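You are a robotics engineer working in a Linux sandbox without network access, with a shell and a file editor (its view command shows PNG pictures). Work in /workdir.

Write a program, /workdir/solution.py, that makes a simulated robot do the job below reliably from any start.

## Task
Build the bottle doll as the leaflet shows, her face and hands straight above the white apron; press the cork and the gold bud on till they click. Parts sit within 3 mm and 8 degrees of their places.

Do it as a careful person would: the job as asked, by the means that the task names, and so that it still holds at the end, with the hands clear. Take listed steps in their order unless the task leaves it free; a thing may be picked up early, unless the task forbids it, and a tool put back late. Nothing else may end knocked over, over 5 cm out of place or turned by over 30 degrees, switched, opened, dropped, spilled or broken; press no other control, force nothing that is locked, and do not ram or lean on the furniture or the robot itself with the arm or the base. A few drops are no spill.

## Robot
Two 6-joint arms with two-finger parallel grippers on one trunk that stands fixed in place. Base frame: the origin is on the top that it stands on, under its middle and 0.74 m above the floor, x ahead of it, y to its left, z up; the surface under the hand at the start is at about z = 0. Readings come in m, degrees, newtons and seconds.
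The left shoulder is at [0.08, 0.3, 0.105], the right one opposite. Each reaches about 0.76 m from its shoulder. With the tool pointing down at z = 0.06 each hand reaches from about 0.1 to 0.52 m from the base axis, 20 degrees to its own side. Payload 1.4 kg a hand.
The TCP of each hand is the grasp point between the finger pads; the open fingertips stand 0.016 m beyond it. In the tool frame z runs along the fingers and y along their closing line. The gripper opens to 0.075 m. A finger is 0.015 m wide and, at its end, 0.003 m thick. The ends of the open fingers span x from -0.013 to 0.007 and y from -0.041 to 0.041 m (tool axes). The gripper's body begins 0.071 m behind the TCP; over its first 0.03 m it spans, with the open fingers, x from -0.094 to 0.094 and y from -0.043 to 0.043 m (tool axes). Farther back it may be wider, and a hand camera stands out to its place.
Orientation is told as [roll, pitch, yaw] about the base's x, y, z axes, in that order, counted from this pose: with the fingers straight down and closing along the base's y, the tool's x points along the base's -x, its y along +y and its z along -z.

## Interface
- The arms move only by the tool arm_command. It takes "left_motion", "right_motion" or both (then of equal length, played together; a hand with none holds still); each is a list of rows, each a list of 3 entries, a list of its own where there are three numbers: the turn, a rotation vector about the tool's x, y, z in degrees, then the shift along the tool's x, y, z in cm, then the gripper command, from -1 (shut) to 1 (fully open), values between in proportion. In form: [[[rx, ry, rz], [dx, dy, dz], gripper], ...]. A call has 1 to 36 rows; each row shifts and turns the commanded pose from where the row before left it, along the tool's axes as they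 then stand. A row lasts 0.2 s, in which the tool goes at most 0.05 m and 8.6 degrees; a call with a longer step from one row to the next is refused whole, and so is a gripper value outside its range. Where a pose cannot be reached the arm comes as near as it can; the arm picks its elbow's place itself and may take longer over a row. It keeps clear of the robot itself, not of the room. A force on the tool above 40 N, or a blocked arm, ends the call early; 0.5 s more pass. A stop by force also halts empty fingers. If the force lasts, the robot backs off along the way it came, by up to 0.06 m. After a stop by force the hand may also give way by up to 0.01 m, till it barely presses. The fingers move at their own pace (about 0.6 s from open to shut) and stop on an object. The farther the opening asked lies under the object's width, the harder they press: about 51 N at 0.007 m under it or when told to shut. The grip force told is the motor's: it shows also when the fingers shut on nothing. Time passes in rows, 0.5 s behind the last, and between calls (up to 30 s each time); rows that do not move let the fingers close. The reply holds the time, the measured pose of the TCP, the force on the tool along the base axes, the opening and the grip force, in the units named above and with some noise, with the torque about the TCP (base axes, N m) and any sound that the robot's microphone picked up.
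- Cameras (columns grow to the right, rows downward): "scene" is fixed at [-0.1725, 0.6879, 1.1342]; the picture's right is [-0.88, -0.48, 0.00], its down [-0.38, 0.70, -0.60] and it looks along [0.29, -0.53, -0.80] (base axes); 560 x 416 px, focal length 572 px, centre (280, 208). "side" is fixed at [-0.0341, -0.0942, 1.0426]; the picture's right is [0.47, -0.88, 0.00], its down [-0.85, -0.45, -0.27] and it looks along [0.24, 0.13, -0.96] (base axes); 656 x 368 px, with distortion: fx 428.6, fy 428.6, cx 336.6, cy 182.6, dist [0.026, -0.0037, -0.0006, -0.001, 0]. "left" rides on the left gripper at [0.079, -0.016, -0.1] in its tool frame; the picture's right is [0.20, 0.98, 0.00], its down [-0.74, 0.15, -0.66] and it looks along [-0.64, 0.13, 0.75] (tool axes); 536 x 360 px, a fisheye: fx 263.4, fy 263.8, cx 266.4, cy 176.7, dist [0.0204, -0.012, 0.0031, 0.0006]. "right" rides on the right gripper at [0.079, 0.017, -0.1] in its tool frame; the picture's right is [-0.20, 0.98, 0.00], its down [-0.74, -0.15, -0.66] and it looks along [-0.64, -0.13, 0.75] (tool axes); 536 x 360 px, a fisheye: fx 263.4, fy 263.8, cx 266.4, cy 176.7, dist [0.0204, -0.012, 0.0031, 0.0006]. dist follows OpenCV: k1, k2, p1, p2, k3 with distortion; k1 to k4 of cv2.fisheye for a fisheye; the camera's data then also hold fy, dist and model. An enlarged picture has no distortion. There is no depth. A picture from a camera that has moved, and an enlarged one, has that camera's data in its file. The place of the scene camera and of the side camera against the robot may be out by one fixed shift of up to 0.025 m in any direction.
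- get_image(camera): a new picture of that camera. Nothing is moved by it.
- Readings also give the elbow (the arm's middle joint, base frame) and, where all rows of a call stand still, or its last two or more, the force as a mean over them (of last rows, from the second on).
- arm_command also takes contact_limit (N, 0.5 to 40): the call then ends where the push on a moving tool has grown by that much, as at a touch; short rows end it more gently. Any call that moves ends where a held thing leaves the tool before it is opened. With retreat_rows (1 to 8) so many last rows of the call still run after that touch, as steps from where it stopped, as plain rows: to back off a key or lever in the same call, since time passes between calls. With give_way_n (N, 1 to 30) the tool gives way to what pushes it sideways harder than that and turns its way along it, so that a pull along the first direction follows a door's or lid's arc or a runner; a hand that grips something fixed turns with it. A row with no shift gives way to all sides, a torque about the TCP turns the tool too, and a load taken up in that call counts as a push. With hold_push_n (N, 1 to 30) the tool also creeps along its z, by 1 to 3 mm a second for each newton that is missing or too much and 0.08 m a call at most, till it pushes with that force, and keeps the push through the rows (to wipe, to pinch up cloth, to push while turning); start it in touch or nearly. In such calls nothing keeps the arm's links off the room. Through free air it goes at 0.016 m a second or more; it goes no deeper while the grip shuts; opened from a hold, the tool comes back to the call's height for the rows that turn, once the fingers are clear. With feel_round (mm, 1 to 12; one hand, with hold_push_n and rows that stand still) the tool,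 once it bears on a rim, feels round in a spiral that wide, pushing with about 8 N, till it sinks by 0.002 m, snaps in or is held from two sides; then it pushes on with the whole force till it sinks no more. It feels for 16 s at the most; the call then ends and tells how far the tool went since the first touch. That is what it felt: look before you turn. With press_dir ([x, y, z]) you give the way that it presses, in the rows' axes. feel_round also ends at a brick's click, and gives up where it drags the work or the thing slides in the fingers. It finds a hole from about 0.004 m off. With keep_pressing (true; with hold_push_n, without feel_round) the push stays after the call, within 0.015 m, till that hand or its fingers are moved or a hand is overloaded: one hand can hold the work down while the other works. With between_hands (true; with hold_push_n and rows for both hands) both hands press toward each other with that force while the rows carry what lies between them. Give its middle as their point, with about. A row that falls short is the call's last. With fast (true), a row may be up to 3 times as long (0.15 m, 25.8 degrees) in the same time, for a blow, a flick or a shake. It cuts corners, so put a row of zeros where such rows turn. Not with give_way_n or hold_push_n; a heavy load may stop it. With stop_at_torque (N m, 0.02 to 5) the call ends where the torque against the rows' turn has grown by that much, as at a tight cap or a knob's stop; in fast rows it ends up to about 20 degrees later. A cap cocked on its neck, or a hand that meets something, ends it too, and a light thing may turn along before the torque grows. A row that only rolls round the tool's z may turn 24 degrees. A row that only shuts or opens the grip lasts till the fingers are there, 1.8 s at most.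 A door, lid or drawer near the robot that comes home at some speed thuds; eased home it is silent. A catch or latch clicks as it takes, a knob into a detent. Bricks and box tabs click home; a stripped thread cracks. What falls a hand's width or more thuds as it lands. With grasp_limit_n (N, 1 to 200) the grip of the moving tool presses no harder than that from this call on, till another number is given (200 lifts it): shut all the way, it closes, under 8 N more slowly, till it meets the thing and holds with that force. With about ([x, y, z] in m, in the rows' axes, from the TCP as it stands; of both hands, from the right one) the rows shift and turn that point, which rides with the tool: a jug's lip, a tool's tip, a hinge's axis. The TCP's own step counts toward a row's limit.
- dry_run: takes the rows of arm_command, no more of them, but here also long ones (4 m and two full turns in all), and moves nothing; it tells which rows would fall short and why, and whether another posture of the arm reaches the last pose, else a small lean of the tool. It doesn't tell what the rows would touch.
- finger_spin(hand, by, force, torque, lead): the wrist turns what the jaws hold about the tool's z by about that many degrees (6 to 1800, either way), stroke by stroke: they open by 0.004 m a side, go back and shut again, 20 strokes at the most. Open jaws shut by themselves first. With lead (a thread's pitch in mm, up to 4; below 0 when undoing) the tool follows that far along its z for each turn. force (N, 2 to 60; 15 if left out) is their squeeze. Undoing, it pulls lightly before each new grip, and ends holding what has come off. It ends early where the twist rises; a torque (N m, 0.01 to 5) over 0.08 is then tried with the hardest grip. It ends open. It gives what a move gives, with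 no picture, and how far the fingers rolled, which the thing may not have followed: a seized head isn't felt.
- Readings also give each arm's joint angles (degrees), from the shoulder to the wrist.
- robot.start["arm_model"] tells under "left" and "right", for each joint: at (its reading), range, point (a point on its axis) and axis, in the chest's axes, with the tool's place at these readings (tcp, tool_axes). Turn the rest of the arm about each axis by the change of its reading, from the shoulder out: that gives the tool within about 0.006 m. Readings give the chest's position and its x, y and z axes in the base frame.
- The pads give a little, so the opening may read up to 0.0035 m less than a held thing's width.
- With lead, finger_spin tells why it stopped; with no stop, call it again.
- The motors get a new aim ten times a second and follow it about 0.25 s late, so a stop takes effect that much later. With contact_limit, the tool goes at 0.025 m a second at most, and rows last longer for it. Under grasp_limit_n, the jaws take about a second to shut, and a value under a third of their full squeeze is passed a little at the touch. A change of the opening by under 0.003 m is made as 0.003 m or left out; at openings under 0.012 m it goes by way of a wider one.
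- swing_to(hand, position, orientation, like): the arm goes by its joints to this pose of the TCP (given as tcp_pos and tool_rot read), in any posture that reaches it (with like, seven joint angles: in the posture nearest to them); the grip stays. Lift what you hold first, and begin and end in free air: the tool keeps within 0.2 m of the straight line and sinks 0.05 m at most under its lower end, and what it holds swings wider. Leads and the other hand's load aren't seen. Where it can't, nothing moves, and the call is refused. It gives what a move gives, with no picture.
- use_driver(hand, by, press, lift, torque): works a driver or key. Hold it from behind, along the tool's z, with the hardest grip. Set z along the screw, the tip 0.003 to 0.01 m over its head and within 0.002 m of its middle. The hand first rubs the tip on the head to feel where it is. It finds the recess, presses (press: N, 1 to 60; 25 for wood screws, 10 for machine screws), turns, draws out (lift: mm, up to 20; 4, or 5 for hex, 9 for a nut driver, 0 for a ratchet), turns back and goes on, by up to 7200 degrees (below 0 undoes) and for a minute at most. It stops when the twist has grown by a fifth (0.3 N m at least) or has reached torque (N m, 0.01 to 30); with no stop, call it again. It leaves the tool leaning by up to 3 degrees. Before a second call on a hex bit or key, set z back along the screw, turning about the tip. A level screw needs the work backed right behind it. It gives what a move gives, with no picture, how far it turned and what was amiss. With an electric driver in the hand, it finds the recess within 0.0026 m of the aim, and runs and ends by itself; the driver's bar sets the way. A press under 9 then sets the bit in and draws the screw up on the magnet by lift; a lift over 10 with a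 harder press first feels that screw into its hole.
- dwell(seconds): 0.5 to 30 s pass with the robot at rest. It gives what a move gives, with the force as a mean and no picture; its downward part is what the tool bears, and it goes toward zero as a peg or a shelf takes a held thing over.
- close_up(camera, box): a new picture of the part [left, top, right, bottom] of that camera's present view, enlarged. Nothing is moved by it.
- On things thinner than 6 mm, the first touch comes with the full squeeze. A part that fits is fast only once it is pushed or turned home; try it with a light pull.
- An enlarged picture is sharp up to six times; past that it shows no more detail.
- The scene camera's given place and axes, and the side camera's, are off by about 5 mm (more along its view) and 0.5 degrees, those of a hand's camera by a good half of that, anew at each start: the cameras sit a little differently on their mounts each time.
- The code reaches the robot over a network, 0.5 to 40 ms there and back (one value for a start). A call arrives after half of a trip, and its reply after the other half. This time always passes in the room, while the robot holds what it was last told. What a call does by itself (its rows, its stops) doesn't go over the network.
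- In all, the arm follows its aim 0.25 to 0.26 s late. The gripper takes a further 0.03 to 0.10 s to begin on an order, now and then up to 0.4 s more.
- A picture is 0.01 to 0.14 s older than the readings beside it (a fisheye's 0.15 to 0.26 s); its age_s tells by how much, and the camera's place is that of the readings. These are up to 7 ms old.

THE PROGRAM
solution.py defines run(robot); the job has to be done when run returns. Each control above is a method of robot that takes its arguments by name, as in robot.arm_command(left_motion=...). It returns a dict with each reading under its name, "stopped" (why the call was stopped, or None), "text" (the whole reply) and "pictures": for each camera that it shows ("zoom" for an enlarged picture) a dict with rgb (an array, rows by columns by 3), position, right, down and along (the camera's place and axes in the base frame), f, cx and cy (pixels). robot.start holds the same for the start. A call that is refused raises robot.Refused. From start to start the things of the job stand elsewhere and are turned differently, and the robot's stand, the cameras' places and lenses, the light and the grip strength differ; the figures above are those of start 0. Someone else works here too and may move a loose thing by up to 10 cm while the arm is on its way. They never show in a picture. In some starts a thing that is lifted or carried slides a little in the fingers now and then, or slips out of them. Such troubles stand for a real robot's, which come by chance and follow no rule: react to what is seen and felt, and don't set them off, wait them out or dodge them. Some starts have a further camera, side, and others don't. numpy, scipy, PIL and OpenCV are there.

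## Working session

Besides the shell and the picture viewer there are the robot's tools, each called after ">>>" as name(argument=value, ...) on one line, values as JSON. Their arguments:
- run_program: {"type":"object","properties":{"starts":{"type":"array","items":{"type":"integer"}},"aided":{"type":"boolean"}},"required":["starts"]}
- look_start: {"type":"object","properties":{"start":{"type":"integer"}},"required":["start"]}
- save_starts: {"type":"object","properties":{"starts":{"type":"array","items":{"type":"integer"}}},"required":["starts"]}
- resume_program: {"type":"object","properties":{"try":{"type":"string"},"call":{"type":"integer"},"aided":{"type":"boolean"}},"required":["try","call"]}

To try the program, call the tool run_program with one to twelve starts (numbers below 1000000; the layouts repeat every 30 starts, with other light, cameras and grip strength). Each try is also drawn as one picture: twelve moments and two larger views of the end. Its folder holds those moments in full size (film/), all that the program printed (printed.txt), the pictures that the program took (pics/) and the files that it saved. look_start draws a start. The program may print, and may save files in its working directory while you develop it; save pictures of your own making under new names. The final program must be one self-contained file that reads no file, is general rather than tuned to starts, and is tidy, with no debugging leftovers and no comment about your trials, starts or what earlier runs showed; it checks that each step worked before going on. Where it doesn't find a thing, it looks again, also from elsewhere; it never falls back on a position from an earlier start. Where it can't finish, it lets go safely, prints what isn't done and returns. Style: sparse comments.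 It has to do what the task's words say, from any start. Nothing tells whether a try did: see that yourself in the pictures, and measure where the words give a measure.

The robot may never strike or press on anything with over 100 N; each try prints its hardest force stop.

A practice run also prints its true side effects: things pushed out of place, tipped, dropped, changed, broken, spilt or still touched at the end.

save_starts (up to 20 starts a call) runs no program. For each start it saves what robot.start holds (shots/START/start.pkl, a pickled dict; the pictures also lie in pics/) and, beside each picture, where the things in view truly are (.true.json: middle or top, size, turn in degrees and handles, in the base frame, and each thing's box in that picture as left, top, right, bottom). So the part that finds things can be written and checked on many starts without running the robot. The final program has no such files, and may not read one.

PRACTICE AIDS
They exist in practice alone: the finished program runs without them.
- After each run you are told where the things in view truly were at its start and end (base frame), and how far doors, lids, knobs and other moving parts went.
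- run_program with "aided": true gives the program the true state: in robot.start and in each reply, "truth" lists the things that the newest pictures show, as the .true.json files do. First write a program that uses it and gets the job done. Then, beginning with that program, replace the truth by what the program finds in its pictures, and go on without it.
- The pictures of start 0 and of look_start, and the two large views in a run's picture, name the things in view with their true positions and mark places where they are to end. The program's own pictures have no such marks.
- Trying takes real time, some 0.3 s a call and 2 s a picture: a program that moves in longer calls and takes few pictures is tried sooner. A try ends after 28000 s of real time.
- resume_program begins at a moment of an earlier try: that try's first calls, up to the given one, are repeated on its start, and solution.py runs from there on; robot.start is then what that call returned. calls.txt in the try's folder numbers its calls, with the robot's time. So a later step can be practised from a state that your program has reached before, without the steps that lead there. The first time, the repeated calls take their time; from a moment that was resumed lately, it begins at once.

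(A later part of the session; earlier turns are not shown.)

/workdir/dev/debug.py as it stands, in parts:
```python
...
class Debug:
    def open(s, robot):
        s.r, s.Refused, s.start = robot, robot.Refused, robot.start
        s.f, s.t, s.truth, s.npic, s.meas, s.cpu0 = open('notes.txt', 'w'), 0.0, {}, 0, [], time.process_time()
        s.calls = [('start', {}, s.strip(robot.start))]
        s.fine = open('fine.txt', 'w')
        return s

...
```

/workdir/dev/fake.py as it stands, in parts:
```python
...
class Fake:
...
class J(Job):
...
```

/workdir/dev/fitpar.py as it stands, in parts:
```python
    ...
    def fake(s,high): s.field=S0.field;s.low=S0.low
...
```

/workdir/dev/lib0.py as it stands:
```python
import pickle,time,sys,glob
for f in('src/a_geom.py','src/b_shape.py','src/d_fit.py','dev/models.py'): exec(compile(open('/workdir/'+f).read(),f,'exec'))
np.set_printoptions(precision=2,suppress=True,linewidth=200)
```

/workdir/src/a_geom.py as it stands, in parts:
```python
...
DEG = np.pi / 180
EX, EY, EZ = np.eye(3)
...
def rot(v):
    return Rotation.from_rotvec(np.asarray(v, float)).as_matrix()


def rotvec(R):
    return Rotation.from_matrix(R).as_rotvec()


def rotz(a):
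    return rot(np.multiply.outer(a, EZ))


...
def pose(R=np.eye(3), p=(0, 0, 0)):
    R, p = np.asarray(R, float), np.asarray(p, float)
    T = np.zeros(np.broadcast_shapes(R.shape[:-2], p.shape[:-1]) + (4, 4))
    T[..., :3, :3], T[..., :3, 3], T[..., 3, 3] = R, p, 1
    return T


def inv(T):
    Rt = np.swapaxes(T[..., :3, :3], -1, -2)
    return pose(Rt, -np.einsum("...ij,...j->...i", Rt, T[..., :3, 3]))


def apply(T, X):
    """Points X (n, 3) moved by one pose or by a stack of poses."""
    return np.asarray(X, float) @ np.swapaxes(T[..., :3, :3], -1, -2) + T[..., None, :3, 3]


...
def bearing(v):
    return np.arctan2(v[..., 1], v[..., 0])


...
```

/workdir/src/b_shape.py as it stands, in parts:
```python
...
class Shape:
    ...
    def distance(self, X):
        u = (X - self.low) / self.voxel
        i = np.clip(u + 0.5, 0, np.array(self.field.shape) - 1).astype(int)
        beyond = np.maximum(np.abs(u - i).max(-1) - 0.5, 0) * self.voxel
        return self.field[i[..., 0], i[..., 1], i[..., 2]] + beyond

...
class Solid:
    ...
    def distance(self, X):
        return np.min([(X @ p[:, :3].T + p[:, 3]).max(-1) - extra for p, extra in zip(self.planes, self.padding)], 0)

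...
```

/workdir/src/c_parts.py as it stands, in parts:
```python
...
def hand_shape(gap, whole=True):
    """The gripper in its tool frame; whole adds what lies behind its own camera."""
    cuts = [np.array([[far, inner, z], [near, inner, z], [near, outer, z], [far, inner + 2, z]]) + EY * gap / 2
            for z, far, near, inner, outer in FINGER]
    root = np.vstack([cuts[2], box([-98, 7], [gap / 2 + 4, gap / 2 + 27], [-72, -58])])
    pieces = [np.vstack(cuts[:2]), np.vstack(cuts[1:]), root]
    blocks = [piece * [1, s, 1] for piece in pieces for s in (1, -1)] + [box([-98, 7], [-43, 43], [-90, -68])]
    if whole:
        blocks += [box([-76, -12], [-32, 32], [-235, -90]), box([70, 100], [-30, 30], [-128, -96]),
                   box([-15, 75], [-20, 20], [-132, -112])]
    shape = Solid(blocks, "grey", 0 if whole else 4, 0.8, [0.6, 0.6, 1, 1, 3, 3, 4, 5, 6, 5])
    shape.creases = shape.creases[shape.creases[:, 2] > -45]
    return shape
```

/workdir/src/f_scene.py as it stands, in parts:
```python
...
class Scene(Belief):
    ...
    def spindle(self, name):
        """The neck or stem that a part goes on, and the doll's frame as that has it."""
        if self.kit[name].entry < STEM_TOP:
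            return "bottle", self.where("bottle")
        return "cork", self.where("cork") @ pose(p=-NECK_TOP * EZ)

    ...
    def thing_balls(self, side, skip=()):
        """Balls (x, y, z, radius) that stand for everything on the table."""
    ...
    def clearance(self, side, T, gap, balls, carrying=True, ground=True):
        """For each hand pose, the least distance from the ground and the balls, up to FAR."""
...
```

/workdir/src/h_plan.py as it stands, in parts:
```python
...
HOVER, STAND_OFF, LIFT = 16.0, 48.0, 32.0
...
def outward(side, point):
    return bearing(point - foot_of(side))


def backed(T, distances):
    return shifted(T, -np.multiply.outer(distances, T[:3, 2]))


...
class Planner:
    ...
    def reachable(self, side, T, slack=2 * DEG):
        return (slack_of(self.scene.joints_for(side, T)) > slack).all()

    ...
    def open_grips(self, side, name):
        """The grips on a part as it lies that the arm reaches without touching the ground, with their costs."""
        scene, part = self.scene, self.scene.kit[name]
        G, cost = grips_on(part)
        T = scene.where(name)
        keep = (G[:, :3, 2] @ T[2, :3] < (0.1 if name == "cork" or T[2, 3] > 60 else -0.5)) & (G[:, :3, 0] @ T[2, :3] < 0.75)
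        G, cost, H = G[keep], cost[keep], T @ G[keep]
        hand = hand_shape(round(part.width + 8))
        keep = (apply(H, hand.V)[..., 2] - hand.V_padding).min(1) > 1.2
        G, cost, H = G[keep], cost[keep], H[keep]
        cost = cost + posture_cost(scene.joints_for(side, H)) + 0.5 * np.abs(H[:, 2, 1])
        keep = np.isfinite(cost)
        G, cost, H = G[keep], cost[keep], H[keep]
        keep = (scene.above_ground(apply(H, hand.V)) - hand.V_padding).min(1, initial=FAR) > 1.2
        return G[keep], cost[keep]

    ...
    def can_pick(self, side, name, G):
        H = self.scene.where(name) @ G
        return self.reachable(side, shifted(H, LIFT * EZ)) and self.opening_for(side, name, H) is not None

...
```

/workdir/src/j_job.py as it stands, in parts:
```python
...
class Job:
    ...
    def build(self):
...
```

```bash
cd /workdir && cat src/j_job.py
```

```text
# ---------------------------------------------------------------- the job

# Poses of the left hand that together overlook its half of the table: x, y, heading, lean, bank.
SURVEY = [(320, 340, 20, 10, 15), (360, 460, -80, -10, -15), (320, 260, -60, 0, -15), (320, 140, 40, -10, 15)]
PUSHED, SLID = spread([3, 3, 1], [3, 3, 6]), spread(2.5, 9)
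NUDGED = spread([3, 3, 0.2], [0.3, 0.3, 4])


class Job:
    def __init__(self, robot):
        self.scene = Scene(robot.start)
        self.arms = {side: Arm(robot, self.scene, side) for side in SIDE}
        self.planner, self.finder = Planner(self.scene), Finder(self.scene)
        self.done, self.clicked, self.searches = [], set(), 0

    # Getting about

    def sides_near(self, point):
        return sorted(SIDE, key=lambda side: norm(point - foot_of(side)))

    def go(self, side, T):
        scene, arm = self.scene, self.arms[side]
        crowded = scene.clearance(side, np.array([T, backed(T, -STAND_OFF)]), scene.gap[side], scene.arm_balls(other(side)), False, False)
        way = arm.route(T) if crowded.min() > 10 else None
        if way is None:
            self.park(other(side))
            way = arm.route(T)
        if way is None:
            raise Setback(f"the {side} arm finds no free way")
        arm.travel(way)

    def park(self, side):
        arm = self.arms[side]
        if norm((arm.T - resting_pose(side))[:3, 3]) > 15:
            way = arm.route(resting_pose(side))
            if way is None:
                raise Setback(f"the {side} arm finds no way back")
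            arm.travel(way)

    # Looking

    def begin(self):
        for side, arm in self.arms.items():
            arm.glide(shifted(arm.T, (150 - arm.T[2, 3]) * EZ), rest=0)
            arm.glide(pose(tool_rot(0, 10 * DEG), np.r_[arm.T[:2, 3] - [15, 0], 185]))
            for opening in (75, 30):
                arm.grip(opening)
                self.scene.measure_fingers(arm.picture(apply(arm.T, box([7], [-opening / 2 - 8, opening / 2 + 8], [-35, 18])), 8))
            self.park(side)

    def survey(self):
        """Wide pictures of the whole table, from somewhat other poses each time."""
        scene, finder, rng = self.scene, self.finder, np.random.default_rng(self.searches)
        finder.pictures = []
        for side, arm in self.arms.items():
            if scene.carried(side):
                continue
            arm.grip(0)
            for x, y, *angles in SURVEY:
                heading, lean, bank = (np.array(angles) + min(self.searches, 1) * rng.uniform([-25, 0, -8], [25, 15, 8])) * DEG
                T = pose(tool_rot(SIDE[side] * heading, lean, SIDE[side] * bank), [x, SIDE[side] * y, 200])
                if self.planner.reachable(side, T) and scene.clearance(side, T[None], 0, scene.thing_balls(side)) > 14:
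                    self.go(side, T)
                    finder.pictures.append(arm.picture())
            self.park(side)
            if not self.searches:
                arm.gain[:] = finder.balance(side)
        self.searches += 1
        finder.spot_fixtures()

    def look(self, side, names, moved=None):
        """One enlarged picture around the first of the things; tells whether that one was where it was thought."""
        scene, name = self.scene, names[0]
        pic = self.arms[side].picture(apply(scene.where(name), scene.shapes[name].points[:60]), 14)
        return [scene.measure(pic, other_name, moved if other_name == name else None) for other_name in names][0]

    def identify(self, side, name, spot, parent="table"):
        radius = self.scene.shapes[name].radius
        centre = spot + (self.scene.kit[name].centre * 0.8 if parent == "table" else 0)
        return self.finder.identify(self.arms[side].picture(centre[None], 1.25 * radius + 14), name, spot, parent)

    def ground(self, name):
        """Takes a part to stand upright on the ground if it looks so."""
        scene, part = self.scene, self.scene.kit[name]
        if part.flips and tilt_of(scene.where(name)) > np.pi / 2:
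            scene.recast(name, pose(rot(np.pi * EX), 2 * part.centre))
        T = scene.where(name)
        if tilt_of(T) < 9 * DEG:
            scene.stand(name, float(scene.support(T[:3, 3][None])[0]), 4)

    def face(self, name, spot, rise=55 * DEG):
        """Brings a free hand's camera to bear on a spot; tells which hand."""
        scene, distance = self.scene, 170 + 2 * self.scene.shapes[name].radius
        for reach in (distance, distance + 70):
            for side in self.sides_near(spot):
                T = None if scene.carried(side) else self.planner.view(side, spot + scene.kit[name].centre, reach, rise, skip=[name])
                if T is not None:
                    self.arms[side].grip(0)
                    self.go(side, T)
                    return side
        return None

    def inspect(self, name, spot, rise=55 * DEG):
        side = self.face(name, spot, 35 * DEG if name == "bottle" else rise)
        if side and self.identify(side, name, spot):
            self.ground(name)
            DBG.say("found", name, DBG.off(self.scene, name))  #D
            return True
        return False

    def inspect_cork_hole(self):
        scene = self.scene
        if scene.holder(BOARDS[0]):
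            T = scene.where(BOARDS[0]) @ pose(p=CORK_HOLE)
            side = self.face("cork", T[:3, 3], 30 * DEG)
            scene.put("cork", "table", T, spread([1.5, 1.5, 0.5], [1.5, 1.5, 0]))
            if not (side and self.look(side, ["cork"], NUDGED)):
                scene.forget("cork")
        return scene.holder("cork")

    def spot(self, name):
        if name == "cork" and self.inspect_cork_hole():
            return True
        return any(self.inspect(name, spot) for spot in self.finder.candidates(name)[:2 + self.searches // 2])

    def take_stock(self):
        scene = self.scene
        self.survey()
        for name in ("bottle", "cork"):
            self.spot(name)
        scene.floor = 72.0 if scene.holder("bottle") and scene.holder("cork") else scene.floor
        for name in scene.kit:
            if not scene.holder(name):
                self.spot(name)

    def find(self, name):
        for _ in range(3):
            self.survey()
            if self.spot(name):
                return
        raise GiveUp(f"the {name} can't be found")

    def recognise(self, side, name):
        """Checks from where the hand is that a part lies as believed; raises if plans for it have to be made anew."""
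        scene, before = self.scene, self.scene.where(name)
        parent = scene.parent[name]
        if self.look(side, [name], SLID if parent in SIDE else PUSHED):
            change = untwist(inv(before) @ scene.where(name))
            if parent in SIDE or norm(change[:3]) < 8 and norm(change[3:5]) < 12 * DEG:
                return
        elif parent in SIDE:
            self.identify(side, name, scene.centre(name), side)
        else:
            spot = scene.centre(name)
            spot[2] = scene.support(spot[None])[0]
            scene.forget(name)
            if parent == "table" and self.identify(side, name, spot):
                self.ground(name)
        raise Setback(f"the {name} isn't as it was")

    # Handling

    def holds(self, side, name):
        return self.scene.gap[side] > min(0.6 * self.scene.kit[name].width, self.scene.kit[name].width - 4.5)

    def grasp(self, side, name, G):
        scene, arm, part = self.scene, self.arms[side], self.scene.kit[name]
        opening = self.planner.opening_for(side, name, scene.where(name) @ G)
        arm.grip(opening)
        self.go(side, backed(scene.where(name) @ G, STAND_OFF))
        for back in (20, 0):
            self.recognise(side, name)
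            arm.glide(backed(scene.where(name) @ G, back), 8)
        arm.settle(scene.where(name) @ G)
        DBG.say("grasp", name, side, "open", opening, DBG.off(scene, name), "miss", untwist(inv(scene.where(name) @ G) @ arm.T)[:3], "lag", arm.lag())  #D
        arm.grip(0)
        DBG.say("gap", scene.gap[side])  #D
        if not -6.5 < scene.gap[side] - part.width < 3 or not self.holds(side, name):
            arm.grip(opening)
            scene.loosen(name, PUSHED, part.centre)
            arm.glide(backed(arm.T, STAND_OFF), 8)
            raise Setback(f"the grip on the {name} isn't right")
        scene.hand_over(name, side)
        scene.loosen(name, spread(1.2, 3), part.centre)

    def pick(self, side, name, G):
        arm = self.arms[side]
        self.grasp(side, name, G)
        arm.relax()
        arm.glide(shifted(arm.T, LIFT * EZ), 6)
        self.recognise(side, name)
        DBG.say("held", name, untwist(self.scene.local[name] @ G) / spread(1, 1), DBG.off(self.scene, name))  #D

    def release(self, side, name, parent):
        scene, arm = self.scene, self.arms[side]
        opening = self.planner.opening_for(side, name, arm.T, None, (14, 8), 0.5) or scene.kit[name].width + 8
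        scene.hand_over(name, parent)
        arm.grip(opening)
        arm.glide(backed(arm.T, 20), 5, 0)
        arm.glide(backed(arm.T, STAND_OFF - 20), 10)

    def set_down(self, side, name, goal):
        scene, arm, part = self.scene, self.arms[side], self.scene.kit[name]
        self.go(side, shifted(goal @ inv(scene.local[name]), LIFT * EZ))
        self.recognise(side, name)
        H = goal @ inv(scene.local[name])
        corners = hand_shape(round(part.width + 14))
        H = shifted(H, max(0, 0.8 - (scene.above_ground(apply(H, corners.V)) - corners.V_padding).min()) * EZ)
        if not self.planner.reachable(side, H):
            raise Setback(f"the {name} has shifted in the fingers")
        arm.glide(shifted(H, 5 * EZ), 6)
        arm.nudge(shifted(H, 2 * EZ))
        arm.nudge(shifted(H, -0.3 * EZ))
        self.release(side, name, "table")
        scene.loosen(name, spread([1.5, 1.5, 2], [2, 2, 2]) * (1 + tilt_of(goal) / (8 * DEG)), part.centre)
        self.recognise(side, name)
        self.ground(name)
        DBG.say("set down", name, DBG.off(scene, name))  #D

    def watch(self, side, name, poses):
        """Brings the other hand's camera to see the doll from the side; tells whether it got there."""
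        scene, part, watcher = self.scene, self.scene.kit[name], other(side)
        point = apply(scene.where("bottle"), [(0.7 * min(part.entry, STEM_TOP) + 0.3 * part.seat) * EZ])[0]
        across = bearing(poses[0][:3, 1]) + np.array([0, np.pi])
        for distance in (235, 290):
            T = self.planner.view(watcher, point, distance, 12 * DEG, across, ["bottle", name, *scene.on_doll()], poses)
            if T is not None:
                self.arms[watcher].grip(0)
                self.go(watcher, T)
                return True
        self.park(watcher)
        return False

    def check_bottle(self, side):
        """Looks whether the doll still stands where it was."""
        scene = self.scene
        if not self.look(side, ["bottle"], NUDGED):
            scene.forget("bottle")
            raise Setback("the bottle isn't where it was")

    def line_up(self, side, name, watched):
        """Measures the held part against the neck or stem under it."""
        scene, part = self.scene, self.scene.kit[name]
        spindle, frame = scene.spindle(name)
        top = min(part.entry, NECK_TOP if spindle == "bottle" else STEM_TOP)
        points = np.vstack([apply(scene.where(name), part.shape.points[:60]), apply(frame, [top * EZ, (top - 55) * EZ])])
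        points = points[points[:, 2] < top + 85]
        sure = []
        for viewer in [side] + [other(side)] * watched:
            pic = self.arms[viewer].picture(points, 16)
            held = scene.measure(pic, name, SLID if viewer == side else None)
            below = [scene.measure(pic, thing) for thing in dict.fromkeys([spindle, *scene.on_doll()[-1:]])]
            sure.append((held, any(below)))
        if not sure[0][0]:
            self.recognise(side, name)
        if not np.any(sure, 0)[1]:
            raise Setback(f"the {spindle} isn't seen under the {name}")

    def thread(self, side, name, goal):
        scene, arm, part = self.scene, self.arms[side], self.scene.kit[name]
        spin = bearing((inv(scene.spindle(name)[1]) @ goal)[:3, 0])

        def hand_at(height):
            return scene.spindle(name)[1] @ pose(rotz(spin), height * EZ) @ inv(scene.local[name])

        heights = np.linspace(part.entry + HOVER, part.seat, 4)
        watched = self.watch(side, name, [hand_at(h) for h in heights] + [backed(hand_at(part.seat), STAND_OFF)])
        if watched:
            self.check_bottle(other(side))
        self.go(side, hand_at(part.entry + HOVER))
        for height in (6, 2):
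            self.line_up(side, name, watched)
            if not self.planner.reachable(side, np.array([hand_at(h) for h in heights])):
                raise Setback(f"the {name} has shifted in the fingers")
            arm.nudge(hand_at(part.entry + height))
            arm.settle(hand_at(part.entry + height), 0.5)
        DBG.say("aligned", name, "watched", watched, (inv(scene.spindle(name)[1]) @ scene.where(name))[:3, 3], "lag", arm.lag(), DBG.off(scene, name), "|", DBG.off(scene, "bottle"))  #D
        self.lower(side, name, hand_at)
        if watched:
            self.look(other(side), ["bottle"], NUDGED)
            self.look(other(side), [name], spread([0.5, 0.5, 4], [2, 2, 12]))

    def height_on_doll(self, name):
        return (inv(self.scene.where("bottle")) @ self.scene.where(name))[2, 3]

    def lower(self, side, name, hand_at):
        """Guides the held part down to its seat, presses it home if it clicks, and lets go."""
        scene, arm, part = self.scene, self.arms[side], self.scene.kit[name]
        height, arm.clicked = self.height_on_doll(name), False
        while height > part.seat + 0.3:
            step = 3.5 if height > part.entry - 7 else 14 if height > part.seat + 18 else 5
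            height = max(height - step, part.seat + 0.2)
            arm.nudge(hand_at(height), 4)
            behind = self.height_on_doll(name) - height
            DBG.note("lower", round(height, 1), round(behind, 1), (inv(scene.spindle(name)[1]) @ scene.where(name))[:2, 3], "lag", arm.lag(), scene.reply[side + "_contact_force"])  #D
            if behind > 2 and arm.lag()[2] < -5.5:
                if height + behind > part.seat + (7 if part.clicks else 3):
                    raise Setback(f"the {name} sticks")
                break
        if part.clicks:
            self.press(side, name, hand_at)
        arm.relax()
        DBG.say("seated", name, np.array(scene.misfit(name)) / [1, 1, DEG, DEG], arm.clicked, "|", DBG.off(scene, "bottle"))  #D
        self.release(side, name, "bottle")
        self.drop_in(name)

    def press(self, side, name, hand_at):
        arm = self.arms[side]
        try:
            while not arm.clicked and arm.lag()[2] > -32:
                arm.nudge(hand_at(self.height_on_doll(name) - 3), 3)
                DBG.note("press", round(self.height_on_doll(name), 1), "lag", arm.lag(), self.scene.reply[side + "_contact_force"], arm.clicked)  #D
                if self.height_on_doll(name) < self.scene.kit[name].seat - 8:
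                    break
        finally:
            if arm.clicked:
                self.clicked.add(name)

    def drop_in(self, name):
        """Takes a part that was let go on the neck or stem to have come to rest on its seat."""
        scene, part = self.scene, self.scene.kit[name]
        spin = 0 if name == "cork" else bearing((inv(scene.where("bottle")) @ scene.where(name))[:3, 0])
        scene.put(name, "bottle", pose(rotz(spin), part.seat * EZ), spread([0.5, 0.5, 1.5], [1, 1, 4 * (part.faces or name == "necklace")]))
        scene.loosen("bottle", spread([1.5, 1.5, 0.02], [0.05, 0.05, 2]))

    def adjust(self, name):
        """Takes hold of a part on the doll again, to turn it or press it home."""
        scene = self.scene
        moves = {side: self.planner.onto_doll(side, name) for side in SIDE}
        if not any(moves.values()):
            raise Setback(f"the {name} can't be gripped on the doll")
        side = min((side for side in SIDE if moves[side]), key=lambda side: moves[side][0])
        _, G, goal = moves[side]
        spin = bearing((inv(scene.spindle(name)[1]) @ goal)[:3, 0])
        self.park(other(side))
        self.grasp(side, name, G)
        self.recognise(side, name)

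        def hand_at(height):
            return scene.spindle(name)[1] @ pose(rotz(spin), height * EZ) @ inv(scene.local[name])

        self.arms[side].settle(hand_at(self.height_on_doll(name) + 0.5))
        self.lower(side, name, hand_at)

    def sits(self, name):
        """Looks at a part on the doll from the front; tells whether it sits as it should."""
        scene, part = self.scene, self.scene.kit[name]
        doll = scene.where("bottle")
        point = apply(doll, [(0.75 * part.seat + 15) * EZ])[0]
        for side in sorted(SIDE, key=lambda side: norm(self.arms[side].T[:3, 3] - point)):
            T = self.planner.view(side, point, 260, 22 * DEG, bearing(-doll[:3, 0]), ["bottle", *scene.on_doll()])
            if T is not None:
                self.arms[side].grip(0)
                self.go(side, T)
                self.check_bottle(side)
                if self.look(side, [name], spread([0.5, 0.5, 4], [2, 2, 12])):
                    beside, above, tilt, turn = scene.misfit(name)
                    DBG.say("sits", name, np.array([beside, above, tilt / DEG, turn / DEG]), DBG.off(scene, name), "|", DBG.off(scene, "bottle"))  #D
                    return beside < 2.5 and abs(above) < 2.5 and abs(turn) < 4 * DEG and (name in self.clicked or not part.clicks)
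        scene.forget(name)
        raise Setback(f"the {name} isn't on the doll")

    # Steps

    def place_bottle(self):
        """One step toward the bottle standing between the arms, its apron to the robot; True once it does."""
        scene, planner = self.scene, self.planner
        T, spot, side = scene.where("bottle"), planner.work_spot(), scene.parent["bottle"]
        if side in SIDE:
            move = planner.bottle_move(side, spot)
            self.set_down(side, "bottle", move[2] if move else pose(rotz(bearing(T[:3, 0])), T[:3, 3] * [1, 1, 0]))
            return False
        if tilt_of(T) < 5 * DEG and norm(T[:3, 3] - spot) < 30 and T[0, 0] < -np.cos(25 * DEG):
            return True
        moves = [(move[0], side, move[1]) for side in SIDE if (move := planner.bottle_move(side, spot))]
        if not moves:
            return tilt_of(T) < 5 * DEG
        _, side, G = min(moves, key=lambda move: move[0])
        self.pick(side, "bottle", G)
        return False

    def place(self, name):
        """One step toward the part sitting on the doll; True once it does."""
        scene, planner, parent = self.scene, self.planner, self.scene.parent[name]
        if parent == "bottle":
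            if self.sits(name):
                return True
            self.adjust(name)
        elif parent in SIDE:
            if move := planner.onto_doll(parent, name):
                self.thread(parent, name, move[2])
            elif move := planner.turn_over(parent, name):
                self.set_down(parent, name, move[2])
            else:
                raise Setback(f"there is no place for the {name}")
        else:
            for side in self.sides_near(scene.centre(name)):
                move = planner.onto_doll(side, name)
                DBG.say("plan", name, side, move and round(move[0], 2))  #D
                if move := move or planner.turn_over(side, name):
                    self.pick(side, name, move[1])
                    return False
            scene.forget(name)
            raise Setback(f"the {name} can't be gripped")
        return False

    def recover(self):
        """Gets the hands clear of the doll, and notes what they have lost."""
        scene = self.scene
        for side, arm in self.arms.items():
            for name in [name for name in scene.kit if scene.parent.get(name) == side]:
                part = scene.kit[name]
                threaded = name != "bottle" and scene.holder("bottle") and scene.misfit(name)[0] < 8
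                threaded = threaded and self.height_on_doll(name) < part.entry + 4
                arm.send([arm.aim], 2)
                if threaded and (name in self.clicked or not self.holds(side, name)):
                    arm.relax()
                    self.release(side, name, "bottle")
                    self.drop_in(name)
                elif threaded:
                    arm.glide(shifted(arm.T, (part.entry + HOVER - self.height_on_doll(name)) * EZ), 6)
                    scene.loosen("bottle", NUDGED / 2)
                elif not self.holds(side, name):
                    scene.forget(name)

    def build(self):
        scene = self.scene
        self.begin()
        self.take_stock()
        scene.floor = 0.0
        for name in scene.kit:
            for _ in range(18):
                try:
                    for needed in ("bottle", name):
                        if not scene.holder(needed):
                            self.find(needed)
                    if self.place_bottle() if name == "bottle" else self.place(name):
                        self.done.append(name)
                        DBG.say("DONE", name)  #D
                        break
                except Setback as setback:
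                    DBG.say("SETBACK", setback)  #D
                    self.recover()
            else:
                raise GiveUp(f"the {name} won't go on")
        for side in SIDE:
            self.park(side)


def run(robot):
    job = Job(robot)
    try:
        job.build()
        print("The doll is built.")
    except (GiveUp, Setback) as reason:
        DBG.say("GIVE UP", reason)  #D
        print(f"Stopped: {reason}. Not done: " + ", ".join(name for name in job.scene.kit if name not in job.done))
```

```bash
cd /workdir && cat dev/fake.py dev/debug.py dev/lib.py dev/build.py
```

```text
# kinematic dry run of the job with perfect sight
exec(open('/workdir/dev/lib.py').read())
np.set_printoptions(precision=1)
_kit=make_kit();make_kit=lambda:_kit
class Fake:
    class Refused(Exception): pass
    def __init__(s,start):
        s.start=start;s.T={k:read_pose(start,k) for k in SIDE};s.gap={k:75. for k in SIDE};s.t=0;s.n=0;s.job=None
    def arm_command(s,**k):
        (key,rows),=k.items();side=key[:-7];s.n+=1
        for w,d,g in rows:
            assert norm(w)<=8.6 and norm(d)<=5,(w,d)
            s.T[side]=s.T[side]@twist(np.r_[np.array(d)*10,np.array(w)*DEG]);s.t+=.2
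            if slack_of(inverse(s.T[side],side))<-1*DEG: DBG.say('SLACK',inverse(s.T[side],side)/DEG)
        s.gap[side]=(g+1)*37.5;sc=s.job.scene;s.t+=.5
        for n,p in sc.kit.items():
            if sc.holder(n) and g==-1 and hand_shape(int(p.width-4)).distance(apply(inv(sc.where(side))@sc.where(n),p.shape.points)).min()<0: s.gap[side]=p.width
        r={'stopped':None,'text':'click','t':s.t}
        for k in SIDE: r.update({k+'_tcp_pos':s.T[k][:3,3]/1000,k+'_tool_rot':Rotation.from_matrix(s.T[k][:3,:3]@DOWN).as_euler('xyz',True),k+'_finger_gap':s.gap[k]/1000,k+'_contact_force':0})
        return r
class D3(Quiet):
    def say(s,*a):
        if VERB or a[0] in('SETBACK','GIVE UP','SLACK'): print('  ',f'{time.time()-T0:.0f}',*a,flush=True)
        if a[0]=='plan': LOG.append(f'{a[1][:5]} {a[3]}')
        if a[0]=='set down': LOG.append('sd')
        if a[0]=='aligned' and not a[3]: LOG.append('UNWATCHED')
DBG=D3();VERB=len(sys.argv)>3
def truth_of(n):
    out={}
    for f in glob.glob(f'shots/{n}/pics/*.true.json'): out.update({TRUE[t['name']]:t for t in json.load(open(f))['things'] if t['name'] in TRUE})
    return out
class J(Job):
    def begin(s):
        for side,a in s.arms.items(): a.glide(pose(tool_rot(0,10*DEG),np.r_[a.T[:2,3]-[15,0],185]));s.park(side)
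    def take_stock(s):
        rng=np.random.default_rng(N);sc=s.scene
        for n,t in sorted(truth_of(N).items(),key=lambda x:x[0] in sc.kit):
            R=rotz((t['yaw']+(-90 if n in sc.kit else 90))*DEG);c=1000*np.array(t['centre']);p=c-R@BBOX[n]
            if n not in sc.kit: p[2]=0
            elif 3<t['tilt']<177:
                best=None
                for a in rng.uniform(0,6.28,24):
                    Q=rot(t['tilt']*DEG*(rotz(a)@EX))@R;T=pose(Q,c-Q@BBOX[n]);X=apply(T,sc.shapes[n].points);T=shifted(T,(1000*t['foot_top_z'][0]-X[:,2].min())*EZ)
                    sc.floor=-50;d=sc.above_ground(apply(T,sc.shapes[n].points)).min();d=abs(d) if d<6 else 0
                    if best is None or d<best[0]: best=d,T
                R,p=best[1][:3,:3],best[1][:3,3]
            else: p[2]=18 if n=='cork' or t['foot_top_z'][0]>.01 else 0
            sc.put(n,'table',pose(R,p),spread(.1,.1))
        sc.floor=72
        for n in sc.kit:
            c=sc.centre(n);c[2]=sc.support(c[None])[0]
            if not s.face(n,c): LOG.append('NOVIEW '+n)
    def look(s,*a): return True
    def line_up(s,*a): pass
    def find(s,n): raise GiveUp(n)
    def ground(s,n):
        sc=s.scene;T=sc.where(n)
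        if tilt_of(T)<(40 if sc.kit[n].flips else 22)*DEG: sc.put(n,'table',pose(swing(T[:3,2],EZ)@T[:3,:3],np.r_[T[:2,3],sc.support(T[None,:3,3])[0]]),spread(.1,.1))
        LOG.append(f't{tilt_of(T)/DEG:.0f}')
for N in range(int(sys.argv[1]),int(sys.argv[2])):
    T0=time.time();LOG=[];r=Fake(pickle.load(open(f'shots/{N}/start.pkl','rb')));j=J(r.start and r);r.job=j
    try: j.build()
    except (GiveUp,Setback) as e: LOG.append('FAIL '+str(e))
    print(N,f'{time.time()-T0:.0f}s {r.t:.0f}s {r.n}',j.scene.where('bottle')[:2,3],', '.join(LOG),flush=True)

import pickle, time, traceback
np.set_printoptions(precision=1, suppress=True, linewidth=220)
TRUE = {'doll head': 'head', 'yarn pad': 'pad', 'large water pot': 'large pot', 'small water pot': 'small pot', 'gold bud': 'bud',
        'dress bottle': 'bottle', 'yarn sash': 'sash', 'bodice': 'bodice', 'pearl necklace': 'necklace', 'long-stemmed cork': 'cork',
        'bodice board': 'left board', 'bead board': 'right board', 'doll leaflet': 'leaflet'}
BBOX = {'head': [-5.8, 0, 18], 'bodice': [5.0, 0, 14], 'cork': [0, 0, 48.2], 'left board': [0, 0, 9], 'right board': [0, 0, 14],
        'leaflet': [89.5, 0, 133], 'bottle': [0, 0, 65], 'sash': [0, 0, 5], 'necklace': [0, 0, 4.3], 'pad': [0, 0, 4],
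        'large pot': [0, 0, 14], 'small pot': [0, 0, 11], 'bud': [0, 0, 11]}


class Debug:
    def open(s, robot):
        s.r, s.Refused, s.start = robot, robot.Refused, robot.start
        s.f, s.t, s.truth, s.npic, s.meas, s.cpu0 = open('notes.txt', 'w'), 0.0, {}, 0, [], time.process_time()
        s.calls = [('start', {}, s.strip(robot.start))]
        s.fine = open('fine.txt', 'w')
        return s

    def strip(s, r):
        for t in r.get('truth', []):
            if t['name'] in TRUE:
                s.truth[TRUE[t['name']]] = t
        s.t = r.get('t', s.t)
        out = dict(r)
        out['pictures'] = {k: {a: b for a, b in p.items() if a != 'rgb'} for k, p in r.get('pictures', {}).items()}
        return out

    def __getattr__(s, n):
        if n not in ('arm_command', 'get_image', 'close_up', 'dwell', 'dry_run'):
            raise AttributeError(n)

        def f(**k):
            r = getattr(s.r, n)(**k)
            s.calls.append((n, k, s.strip(r)))
            s.npic += n in ('get_image', 'close_up')
            odd = [x for x in r if not x.startswith(('left_', 'right_', 'chest')) and x not in ('stopped', 'text', 't', 'truth', 'pictures') and 'times;' not in x and 'joints allow' not in x and x != 'taken']
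            if r.get('stopped') or odd:
                s.say('  reply:', r.get('stopped'), [(x, r[x]) for x in odd])
            return r
        return f

    def head(s):
        return f'[{len(s.calls) - 1} {s.t:.0f}s c{time.process_time() - s.cpu0:.0f}]'

    def say(s, *a):
        print(s.head(), *a, file=s.f, flush=True)
        s.note(*a)

    def note(s, *a):
        print(s.head(), *a, file=s.fine, flush=True)

    def off(s, scene, name):
        if name not in s.truth or name not in scene.parent:
            return ''
        t, T = s.truth[name], scene.where(name)
        d = apply(T, [BBOX[name]])[0] - 1000 * np.array(t['centre'])
        yaw = wrap(bearing(T[:3, 0]) - (t['yaw'] + (90 if name.endswith(('board', 'leaflet')) else -90)) * DEG) / DEG
        return f"off{d} tilt {tilt_of(T) / DEG:.1f}/{t['tilt']}" + (f' dyaw {yaw:.1f}' if name in ('bottle', 'bodice', 'head', 'left board', 'right board', 'leaflet') else '')

    def measured(s, scene, pic, name, M, fit, paint, loose, surprise, seen):
        side = pic.camera
        d = untwist(inv(M) @ fit.T)
        s.note(f'   see p{s.npic} {side[0]} {name} sc {fit.score:.2f} n {fit.count} pt {paint:.2f} {"LOOSE " * loose}su {surprise:.1f} '
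               f'{"" if seen else "UNSEEN "}d {norm(d[:3]):.1f} {norm(d[3:]) / DEG:.1f}', s.off(scene, name))
        back = inv(scene.where(side + ' camera'))
        s.meas.append(dict(pic=getattr(pic, 'number', s.npic), call=len(s.calls) - 1, side=side, name=name, M=M, T=fit.T, score=fit.score, count=fit.count, paint=paint,
                           seen=seen, gap=dict(scene.gap), gain=pic.gain, camera=inv(back), parent=scene.parent.get(name),
                           poses={n: back @ scene.where(n) for n in scene.things() + list(SIDE)}, truth=s.truth.get(name)))

    def close(s):
        s.say('end; pictures', s.npic)
        pickle.dump(dict(calls=s.calls, meas=s.meas), open('log.pkl', 'wb'))


DBG = Debug()
import pickle,time,sys,glob,os,json
for f in sorted(glob.glob('/workdir/src/*.py')): exec(compile(open(f).read(),f,'exec'))
exec(open('/workdir/dev/debug.py').read())
np.set_printoptions(precision=2,suppress=True,linewidth=200)
_s=open('/workdir/dev/models.py').read();exec(_s[_s.index('def overlay'):])
class Quiet:
    def __getattr__(s,n): return lambda *a,**k: ''
DBG=Quiet()
def rgb_of(f): return cv2.imread(f)[...,::-1].copy()
class Run:
    def __init__(s,d):
        s.dir=d;L=pickle.load(open(d+'/log.pkl','rb'));s.calls,s.meas=L['calls'],L['meas']
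        s.files=sorted(f for f in glob.glob(d+'/pics/*.png') if not os.path.basename(f).startswith('000_'))
        s.files.sort(key=lambda f:int(os.path.basename(f).split('_')[0]))
        s.piccalls=[i for i,c in enumerate(s.calls) if c[0] in('get_image','close_up')]
        s.start=s.calls[0][2]
        for k,p in s.start['pictures'].items():
            if os.path.exists(f'{d}/pics/000_{k}.png'): p['rgb']=rgb_of(f'{d}/pics/000_{k}.png')
    def data(s,n):
        c=s.calls[s.piccalls[n-1]];d=dict(list(c[2]['pictures'].values())[0]);d['rgb']=rgb_of(s.files[n-1]);return d,c[1]['camera']
    def pic(s,n): return Picture(*s.data(n))
    def reply(s,n):
        return next(c[2] for c in s.calls[s.piccalls[n-1]::-1] if 'left_tcp_pos' in c[2])
    def truth(s,n=None):
        out={}
        for c in s.calls[:1 if n is None else s.piccalls[n-1]+1]: out.update({TRUE[t['name']]:t for t in c[2].get('truth',[]) if t['name'] in TRUE})
        return out
import sys,glob,re
mode=sys.argv[1] if len(sys.argv)>1 else 'dev'
src=''.join(open(f).read() for f in sorted(glob.glob('/workdir/src/*.py')))
if mode=='final':
    src=''.join(l for l in src.splitlines(True) if not l.rstrip().endswith('#D'))
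    assert 'DBG' not in src
else:
    src+=open('/workdir/dev/debug.py').read()
    for f in sys.argv[2:]: src+='\n'+open(f).read()
    src+='''
_run = run
def run(robot):
    try:
        _run(DBG.open(robot))
    except Exception:
        DBG.say(traceback.format_exc())
        print(traceback.format_exc()[-400:])
    finally:
        DBG.close()
'''
compile(src,'solution.py','exec')
open('/workdir/solution.py','w').write(src);print(len(src.splitlines()),'lines')
```

```bash
cd /workdir && python3 - <<'E'
import re
p='src/a_geom.py';s=open(p).read()
s=s.replace('''    return Rotation.from_rotvec(np.asarray(v, float)).as_matrix()
''','''    return Rotation.from_rotvec(np.reshape(v, (-1, 3)).astype(float)).as_matrix().reshape(np.shape(v) + (3,))
''')
s=s.replace('''    return Rotation.from_matrix(R).as_rotvec()
''','''    return Rotation.from_matrix(R.reshape(-1, 3, 3)).as_rotvec().reshape(R.shape[:-1])
''')
open(p,'w').write(s)
E
python3 -c "import scipy;print(scipy.__version__)"; OMP_NUM_THREADS=1 timeout 500 python3 dev/fake.py 0 1 v 2>&1 | tail -60
```

```text
1.16.1
   4 gap 41.4
   4 held sash [-0. -0. -0.  0. -0. -0.] 
   4 aligned sash watched True [  0.  -0. 132.] lag [ 0.  0. -0.]  | 
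   4 seated sash [0.  0.2 0.  0. ] True | 
   5 sits sash [0. 0. 0. 0.]  | 
   5 DONE sash
   6 plan bodice left 1.41
   6 grasp bodice left open 61  miss [ 0. -0.  0.] lag [-0.  0. -0.]
   6 gap 38.8
   6 held bodice [-0.  0. -0. -0. -0.  0.] 
   7 aligned bodice watched True [  0.  -0. 132.] lag [-0.  0. -0.]  | 
   7 seated bodice [ 0.   0.2  0.  -0. ] True | 
   7 sits bodice [ 0.  0.  0. -0.]  | 
   7 DONE bodice
   7 plan necklace left None
   8 grasp necklace left open 66  miss [0. 0. 0.] lag [ 0.  0. -0.]
   8 gap 43.5
   8 held necklace [-0. -0. -0.  0. -0. -0.] 
   9 set down necklace 
   9 plan necklace left None
   9 grasp necklace left open 66  miss [0.  0.3 0. ] lag [-0.  0.  0.]
   9 gap 43.5
   9 held necklace [-0.  -0.3 -0.   0.  -0.   0.1] 
   9 set down necklace 
   9 plan necklace left None
   9 grasp necklace left open 66  miss [0.  0.3 0. ] lag [-0.  0.  0.]
   9 gap 43.5
   10 held necklace [-0.  -0.3 -0.   0.  -0.   0.1] 
   10 set down necklace 
   10 plan necklace left None
   10 grasp necklace left open 66  miss [0.  0.3 0. ] lag [-0.  0.  0.]
   10 gap 43.5
   10 held necklace [-0.  -0.3 -0.   0.  -0.   0.1] 
   10 set down necklace 
   10 plan necklace left None
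   10 grasp necklace left open 66  miss [0.  0.3 0. ] lag [-0.  0.  0.]
   11 gap 43.5
   11 held necklace [-0.  -0.3 -0.   0.  -0.   0.1] 
   11 set down necklace 
   11 plan necklace left None
   11 grasp necklace left open 66  miss [0.  0.3 0. ] lag [-0.  0.  0.]
   11 gap 43.5
   11 held necklace [-0.  -0.3 -0.   0.  -0.   0.1] 
   11 set down necklace 
   11 plan necklace left None
   12 grasp necklace left open 66  miss [0.  0.3 0. ] lag [-0.  0.  0.]
   12 gap 43.5
   12 held necklace [-0.  -0.3 -0.   0.  -0.   0.1] 
   12 set down necklace 
   12 plan necklace left None
   12 grasp necklace left open 66  miss [0.  0.3 0. ] lag [-0.  0.  0.]
   12 gap 43.5
   12 held necklace [-0.  -0.3 -0.   0.  -0.   0.1] 
   13 set down necklace 
   13 plan necklace left None
   13 grasp necklace left open 66  miss [0.  0.3 0. ] lag [-0.  0.  0.]
   13 gap 43.5
   13 held necklace [-0.  -0.3 -0.   0.  -0.   0.1] 
   13 set down necklace 
0 13s 345s 220 [310.   0.] t0, sd, sash 1.27, bodic 1.41, neckl None, t0, sd, neckl None, t0, sd, neckl None, t0, sd, neckl None, t0, sd, neckl None, t0, sd, neckl None, t0, sd, neckl None, t0, sd, neckl None, t0, sd, neckl None, t0, sd, FAIL the necklace won't go on
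```

```bash
cd /workdir && cat > /tmp/dbg1.py <<'E'
import sys
sys.argv=['x','0','0']
exec(open('/workdir/dev/fake.py').read())
N=0;T0=time.time();LOG=[];r=Fake(pickle.load(open(f'shots/{N}/start.pkl','rb')));j=J(r);r.job=j
op=j.place
def pl(name):
    if name=='necklace': raise KeyboardInterrupt
    return op(name)
j.place=pl
try: j.build()
except KeyboardInterrupt: pass
sc=j.scene;P=j.planner;name='necklace';side='left'
G,cost=P.open_grips(side,name);print(len(G))
part=sc.kit[name];seat=sc.spindle(name)[1]@pose(p=part.seat*EZ)
heading=outward(side,seat[:3,3])-bearing(seat[:3,0])-(bearing(G[:,:3,1])-np.pi/2)
n=0
for i in np.argsort(cost)[:400:10]:
    goal=seat@pose(rotz(heading[i]));H=goal@G[i]
    path=backed(H,np.array([0,12,28,STAND_OFF]));own=apply(inv(path)@goal,part.shape.points)
    print(i,'lean',np.arccos(-H[2,2])/DEG,'pick',P.can_pick(side,name,G[i]),'reach',P.reachable(side,path),hand_shape(round(part.width+2.5)).distance(own[0]).min(),hand_shape(58).distance(own).min(),sc.clearance(side,path,58,sc.thing_balls(side,[name]),False),sc.clearance(side,path[:1],43,sc.thing_balls(side,[name]),False))
E
OMP_NUM_THREADS=1 python3 /tmp/dbg1.py 2>&1 | tail -42
```

```text
33
3 lean 7.500000005559822 pick True reach False 0.5269730538795955 6.525413053879598 [ 8.  13.  16.5 30. ] [2.7]
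30 lean 7.500000005559822 pick True reach False 0.7284358461129316 6.726875846112934 [ 8.  13.  16.5 30. ] [2.7]
12 lean 8.537736462515939e-07 pick False reach False 0.6159816076949248 6.614421607694927 [ 8.  12.9 16.9 30. ] [3.4]
19 lean 0.0 pick False reach False 0.9342597471353372 6.93269974713534 [ 8.  12.9 16.9 30. ] [3.4]
```

```bash
cd /workdir && sed -i 's/\[0.6, 0.6, 1, 1, 3, 3, 4, 5, 6, 5\]/[0, 0, 1, 1, 3, 3, 4, 5, 6, 5]/' src/c_parts.py && sed -i 's/hand.V_padding).min(1) > 1.2/hand.V_padding).min(1) > 1/; s/min(1, initial=FAR) > 1.2/min(1, initial=FAR) > 1/' src/h_plan.py && (OMP_NUM_THREADS=1 timeout 560 python3 dev/fake.py 0 15 > /tmp/f0.txt 2>&1 & OMP_NUM_THREADS=1 timeout 560 python3 dev/fake.py 15 30 > /tmp/f1.txt 2>&1; wait; cat /tmp/f0.txt /tmp/f1.txt | cut -c1-420 | uniq -f2 | head -90)
```

```text
0 64s 420s 265 [310.   0.] t0, sd, sash 1.09, bodic 1.33, neckl 1.43, cork 0.62, head None, t0, sd, head None, t0, sd, head None, t0, sd, head None, t0, sd, head None, t0, sd, head None, t0, sd, head None, t0, sd, head None, t0, sd, head None, t0, sd, FAIL the head won't go on
   14 SETBACK the head can't be gripped
1 14s 204s 130 [300.  40.] t0, sd, sash 1.03, bodic 1.25, neckl 1.43, cork 0.62, head None, head None, FAIL head
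2 55s 385s 258 [310.   0.] t0, sd, sash 1.04, bodic 1.17, neckl 1.43, cork 0.62, head None, t0, sd, head None, t0, sd, head None, t0, sd, head None, t0, sd, head None, t0, sd, head None, t0, sd, head None, t0, sd, head None, t0, sd, head None, t0, sd, FAIL the head won't go on
   38 SETBACK the bodice can't be gripped
3 38s 106s 60 [310.  -0.] t0, sd, sash 1.12, bodic None, bodic None, FAIL bodice
   21 SETBACK the small pot can't be gripped
4 21s 333s 213 [310.3  -0.3] t0, sd, sash 1.04, bodic 1.2, neckl 1.43, cork 0.62, head 0.77, pad 1.56, large 0.74, small None, small None, FAIL small pot
5 78s 502s 303 [310.  -0.] t0, sd, sash 1.12, bodic None, bodic 1.24, neckl 1.43, cork 0.62, head None, head None, t57, sd, head None, t0, sd, head 0.8, pad 1.65, large 0.75, small 1.03, bud 1.34
   27 SETBACK the bodice can't be gripped
6 27s 109s 60 [310.   0.] t0, sd, sash 1.08, bodic None, bodic None, FAIL bodice
   5 SETBACK the left arm finds no free way
7 36s 63s 40 [344.9  69.8] NOVIEW pad, FAIL the bottle won't go on
   11 SETBACK the head can't be gripped
8 11s 204s 129 [310.3  -0.3] t0, sd, sash 1.04, bodic 1.21, neckl 1.43, cork 0.62, head None, head None, FAIL head
   29 SETBACK the bodice can't be gripped
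9 29s 103s 60 [300.4 -69.7] t0, sd, sash 1.08, bodic None, bodic None, FAIL bodice
10 50s 395s 261 [310.   0.] t0, sd, sash 1.04, bodic 1.2, neckl 1.43, cork 0.62, head None, t0, sd, head None, t0, sd, head None, t0, sd, head None, t0, sd, head None, t0, sd, head None, t0, sd, head None, t0, sd, head None, t0, sd, head None, t0, sd, FAIL the head won't go on
11 50s 398s 259 [310.   0.] t0, sd, sash 1.05, bodic 1.25, neckl 1.43, cork 0.62, head None, t0, sd, head None, t0, sd, head None, t0, sd, head None, t0, sd, head None, t0, sd, head None, t0, sd, head None, t0, sd, head None, t0, sd, head None, t0, sd, FAIL the head won't go on
12 33s 426s 268 [300.3  10.3] t0, sd, sash 1.09, bodic None, bodic 1.26, neckl 1.43, cork 0.61, head 0.8, pad 1.69, large 0.8, small 0.93, bud 1.21
15 61s 388s 260 [310.   0.] t0, sd, sash 1.05, bodic 1.37, neckl 1.43, cork 0.62, head None, t0, sd, head None, t0, sd, head None, t0, sd, head None, t0, sd, head None, t0, sd, head None, t0, sd, head None, t0, sd, head None, t0, sd, head None, t0, sd, FAIL the head won't go on
16 58s 400s 261 [310.3  -0.3] t0, sd, sash 1.05, bodic 1.25, neckl 1.43, cork 0.62, head None, t0, sd, head None, t0, sd, head None, t0, sd, head None, t0, sd, head None, t0, sd, head None, t0, sd, head None, t0, sd, head None, t0, sd, head None, t0, sd, FAIL the head won't go on
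17 59s 404s 258 [300.  30.] t0, sd, sash 1.03, bodic 1.26, neckl 1.43, cork 0.62, head None, t0, sd, head None, t0, sd, head None, t0, sd, head None, t0, sd, head None, t0, sd, head None, t0, sd, head None, t0, sd, head None, t0, sd, head None, t0, sd, FAIL the head won't go on
18 53s 391s 257 [310.   0.] t0, sd, sash 1.05, bodic 1.22, neckl 1.43, cork 0.62, head None, t0, sd, head None, t0, sd, head None, t0, sd, head None, t0, sd, head None, t0, sd, head None, t0, sd, head None, t0, sd, head None, t0, sd, head None, t0, sd, FAIL the head won't go on
19 38s 406s 262 [310.  -0.] t0, sd, sash 1.04, bodic 1.35, neckl 1.42, cork 0.61, head None, t0, sd, head None, t0, sd, head None, t0, sd, head None, t0, sd, head None, t0, sd, head None, t0, sd, head None, t0, sd, head None, t0, sd, head None, t0, sd, FAIL the head won't go on
20 48s 386s 259 [300.4  49.7] t0, sd, sash 1.03, bodic 1.4, neckl 1.43, cork 0.62, head None, t0, sd, head None, t0, sd, head None, t0, sd, head None, t0, sd, head None, t0, sd, head None, t0, sd, head None, t0, sd, head None, t0, sd, head None, t0, sd, FAIL the head won't go on
   20 SETBACK the large pot can't be gripped
21 20s 314s 191 [300.  60.] t0, sd, sash 1.03, bodic 1.29, neckl 1.43, cork 0.62, head 1.69, pad 1.53, large None, large None, FAIL large pot
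   21 SETBACK the bodice can't be gripped
22 21s 102s 58 [300.3  20.3] t0, sd, sash 1.06, bodic None, bodic None, FAIL bodice
23 35s 429s 267 [310.  -0.] t0, sd, sash 1.13, bodic None, bodic 1.22, neckl 1.44, cork 0.64, head 1.32, pad 1.49, large 0.98, small 1.18, bud 1.11
24 52s 390s 260 [310.3   0.3] t0, sd, sash 1.04, bodic 1.23, neckl 1.43, cork 0.62, head None, t0, sd, head None, t0, sd, head None, t0, sd, head None, t0, sd, head None, t0, sd, head None, t0, sd, head None, t0, sd, head None, t0, sd, head None, t0, sd, FAIL the head won't go on
   23 SETBACK the bodice can't be gripped
25 23s 109s 59 [310.   0.] t0, sd, sash 1.04, bodic None, bodic None, FAIL bodice
26 25s 417s 266 [310.3   0.3] t0, sd, sash 1.04, bodic 1.2, neckl 1.42, cork 0.62, head 1.14, pad 0.97, large 1.23, small 0.93, bud 1.27
   23 SETBACK the right arm finds no free way
27 54s 336s 204 [300. -30.] t0, sd, sash 1.05, bodic 1.21, neckl 1.42, cork 0.62, head 1.56, pad 1.77, large None, t38, sd, large 0.81, large 0.81, large 0.81, large 0.81, large 0.81, large 0.81, large 0.81, large 0.81, large 0.81, large 0.81, large 0.81, large 0.81, large 0.81, large 0.81, large 0.81, large 0.81, FAIL the large pot won't go on
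```

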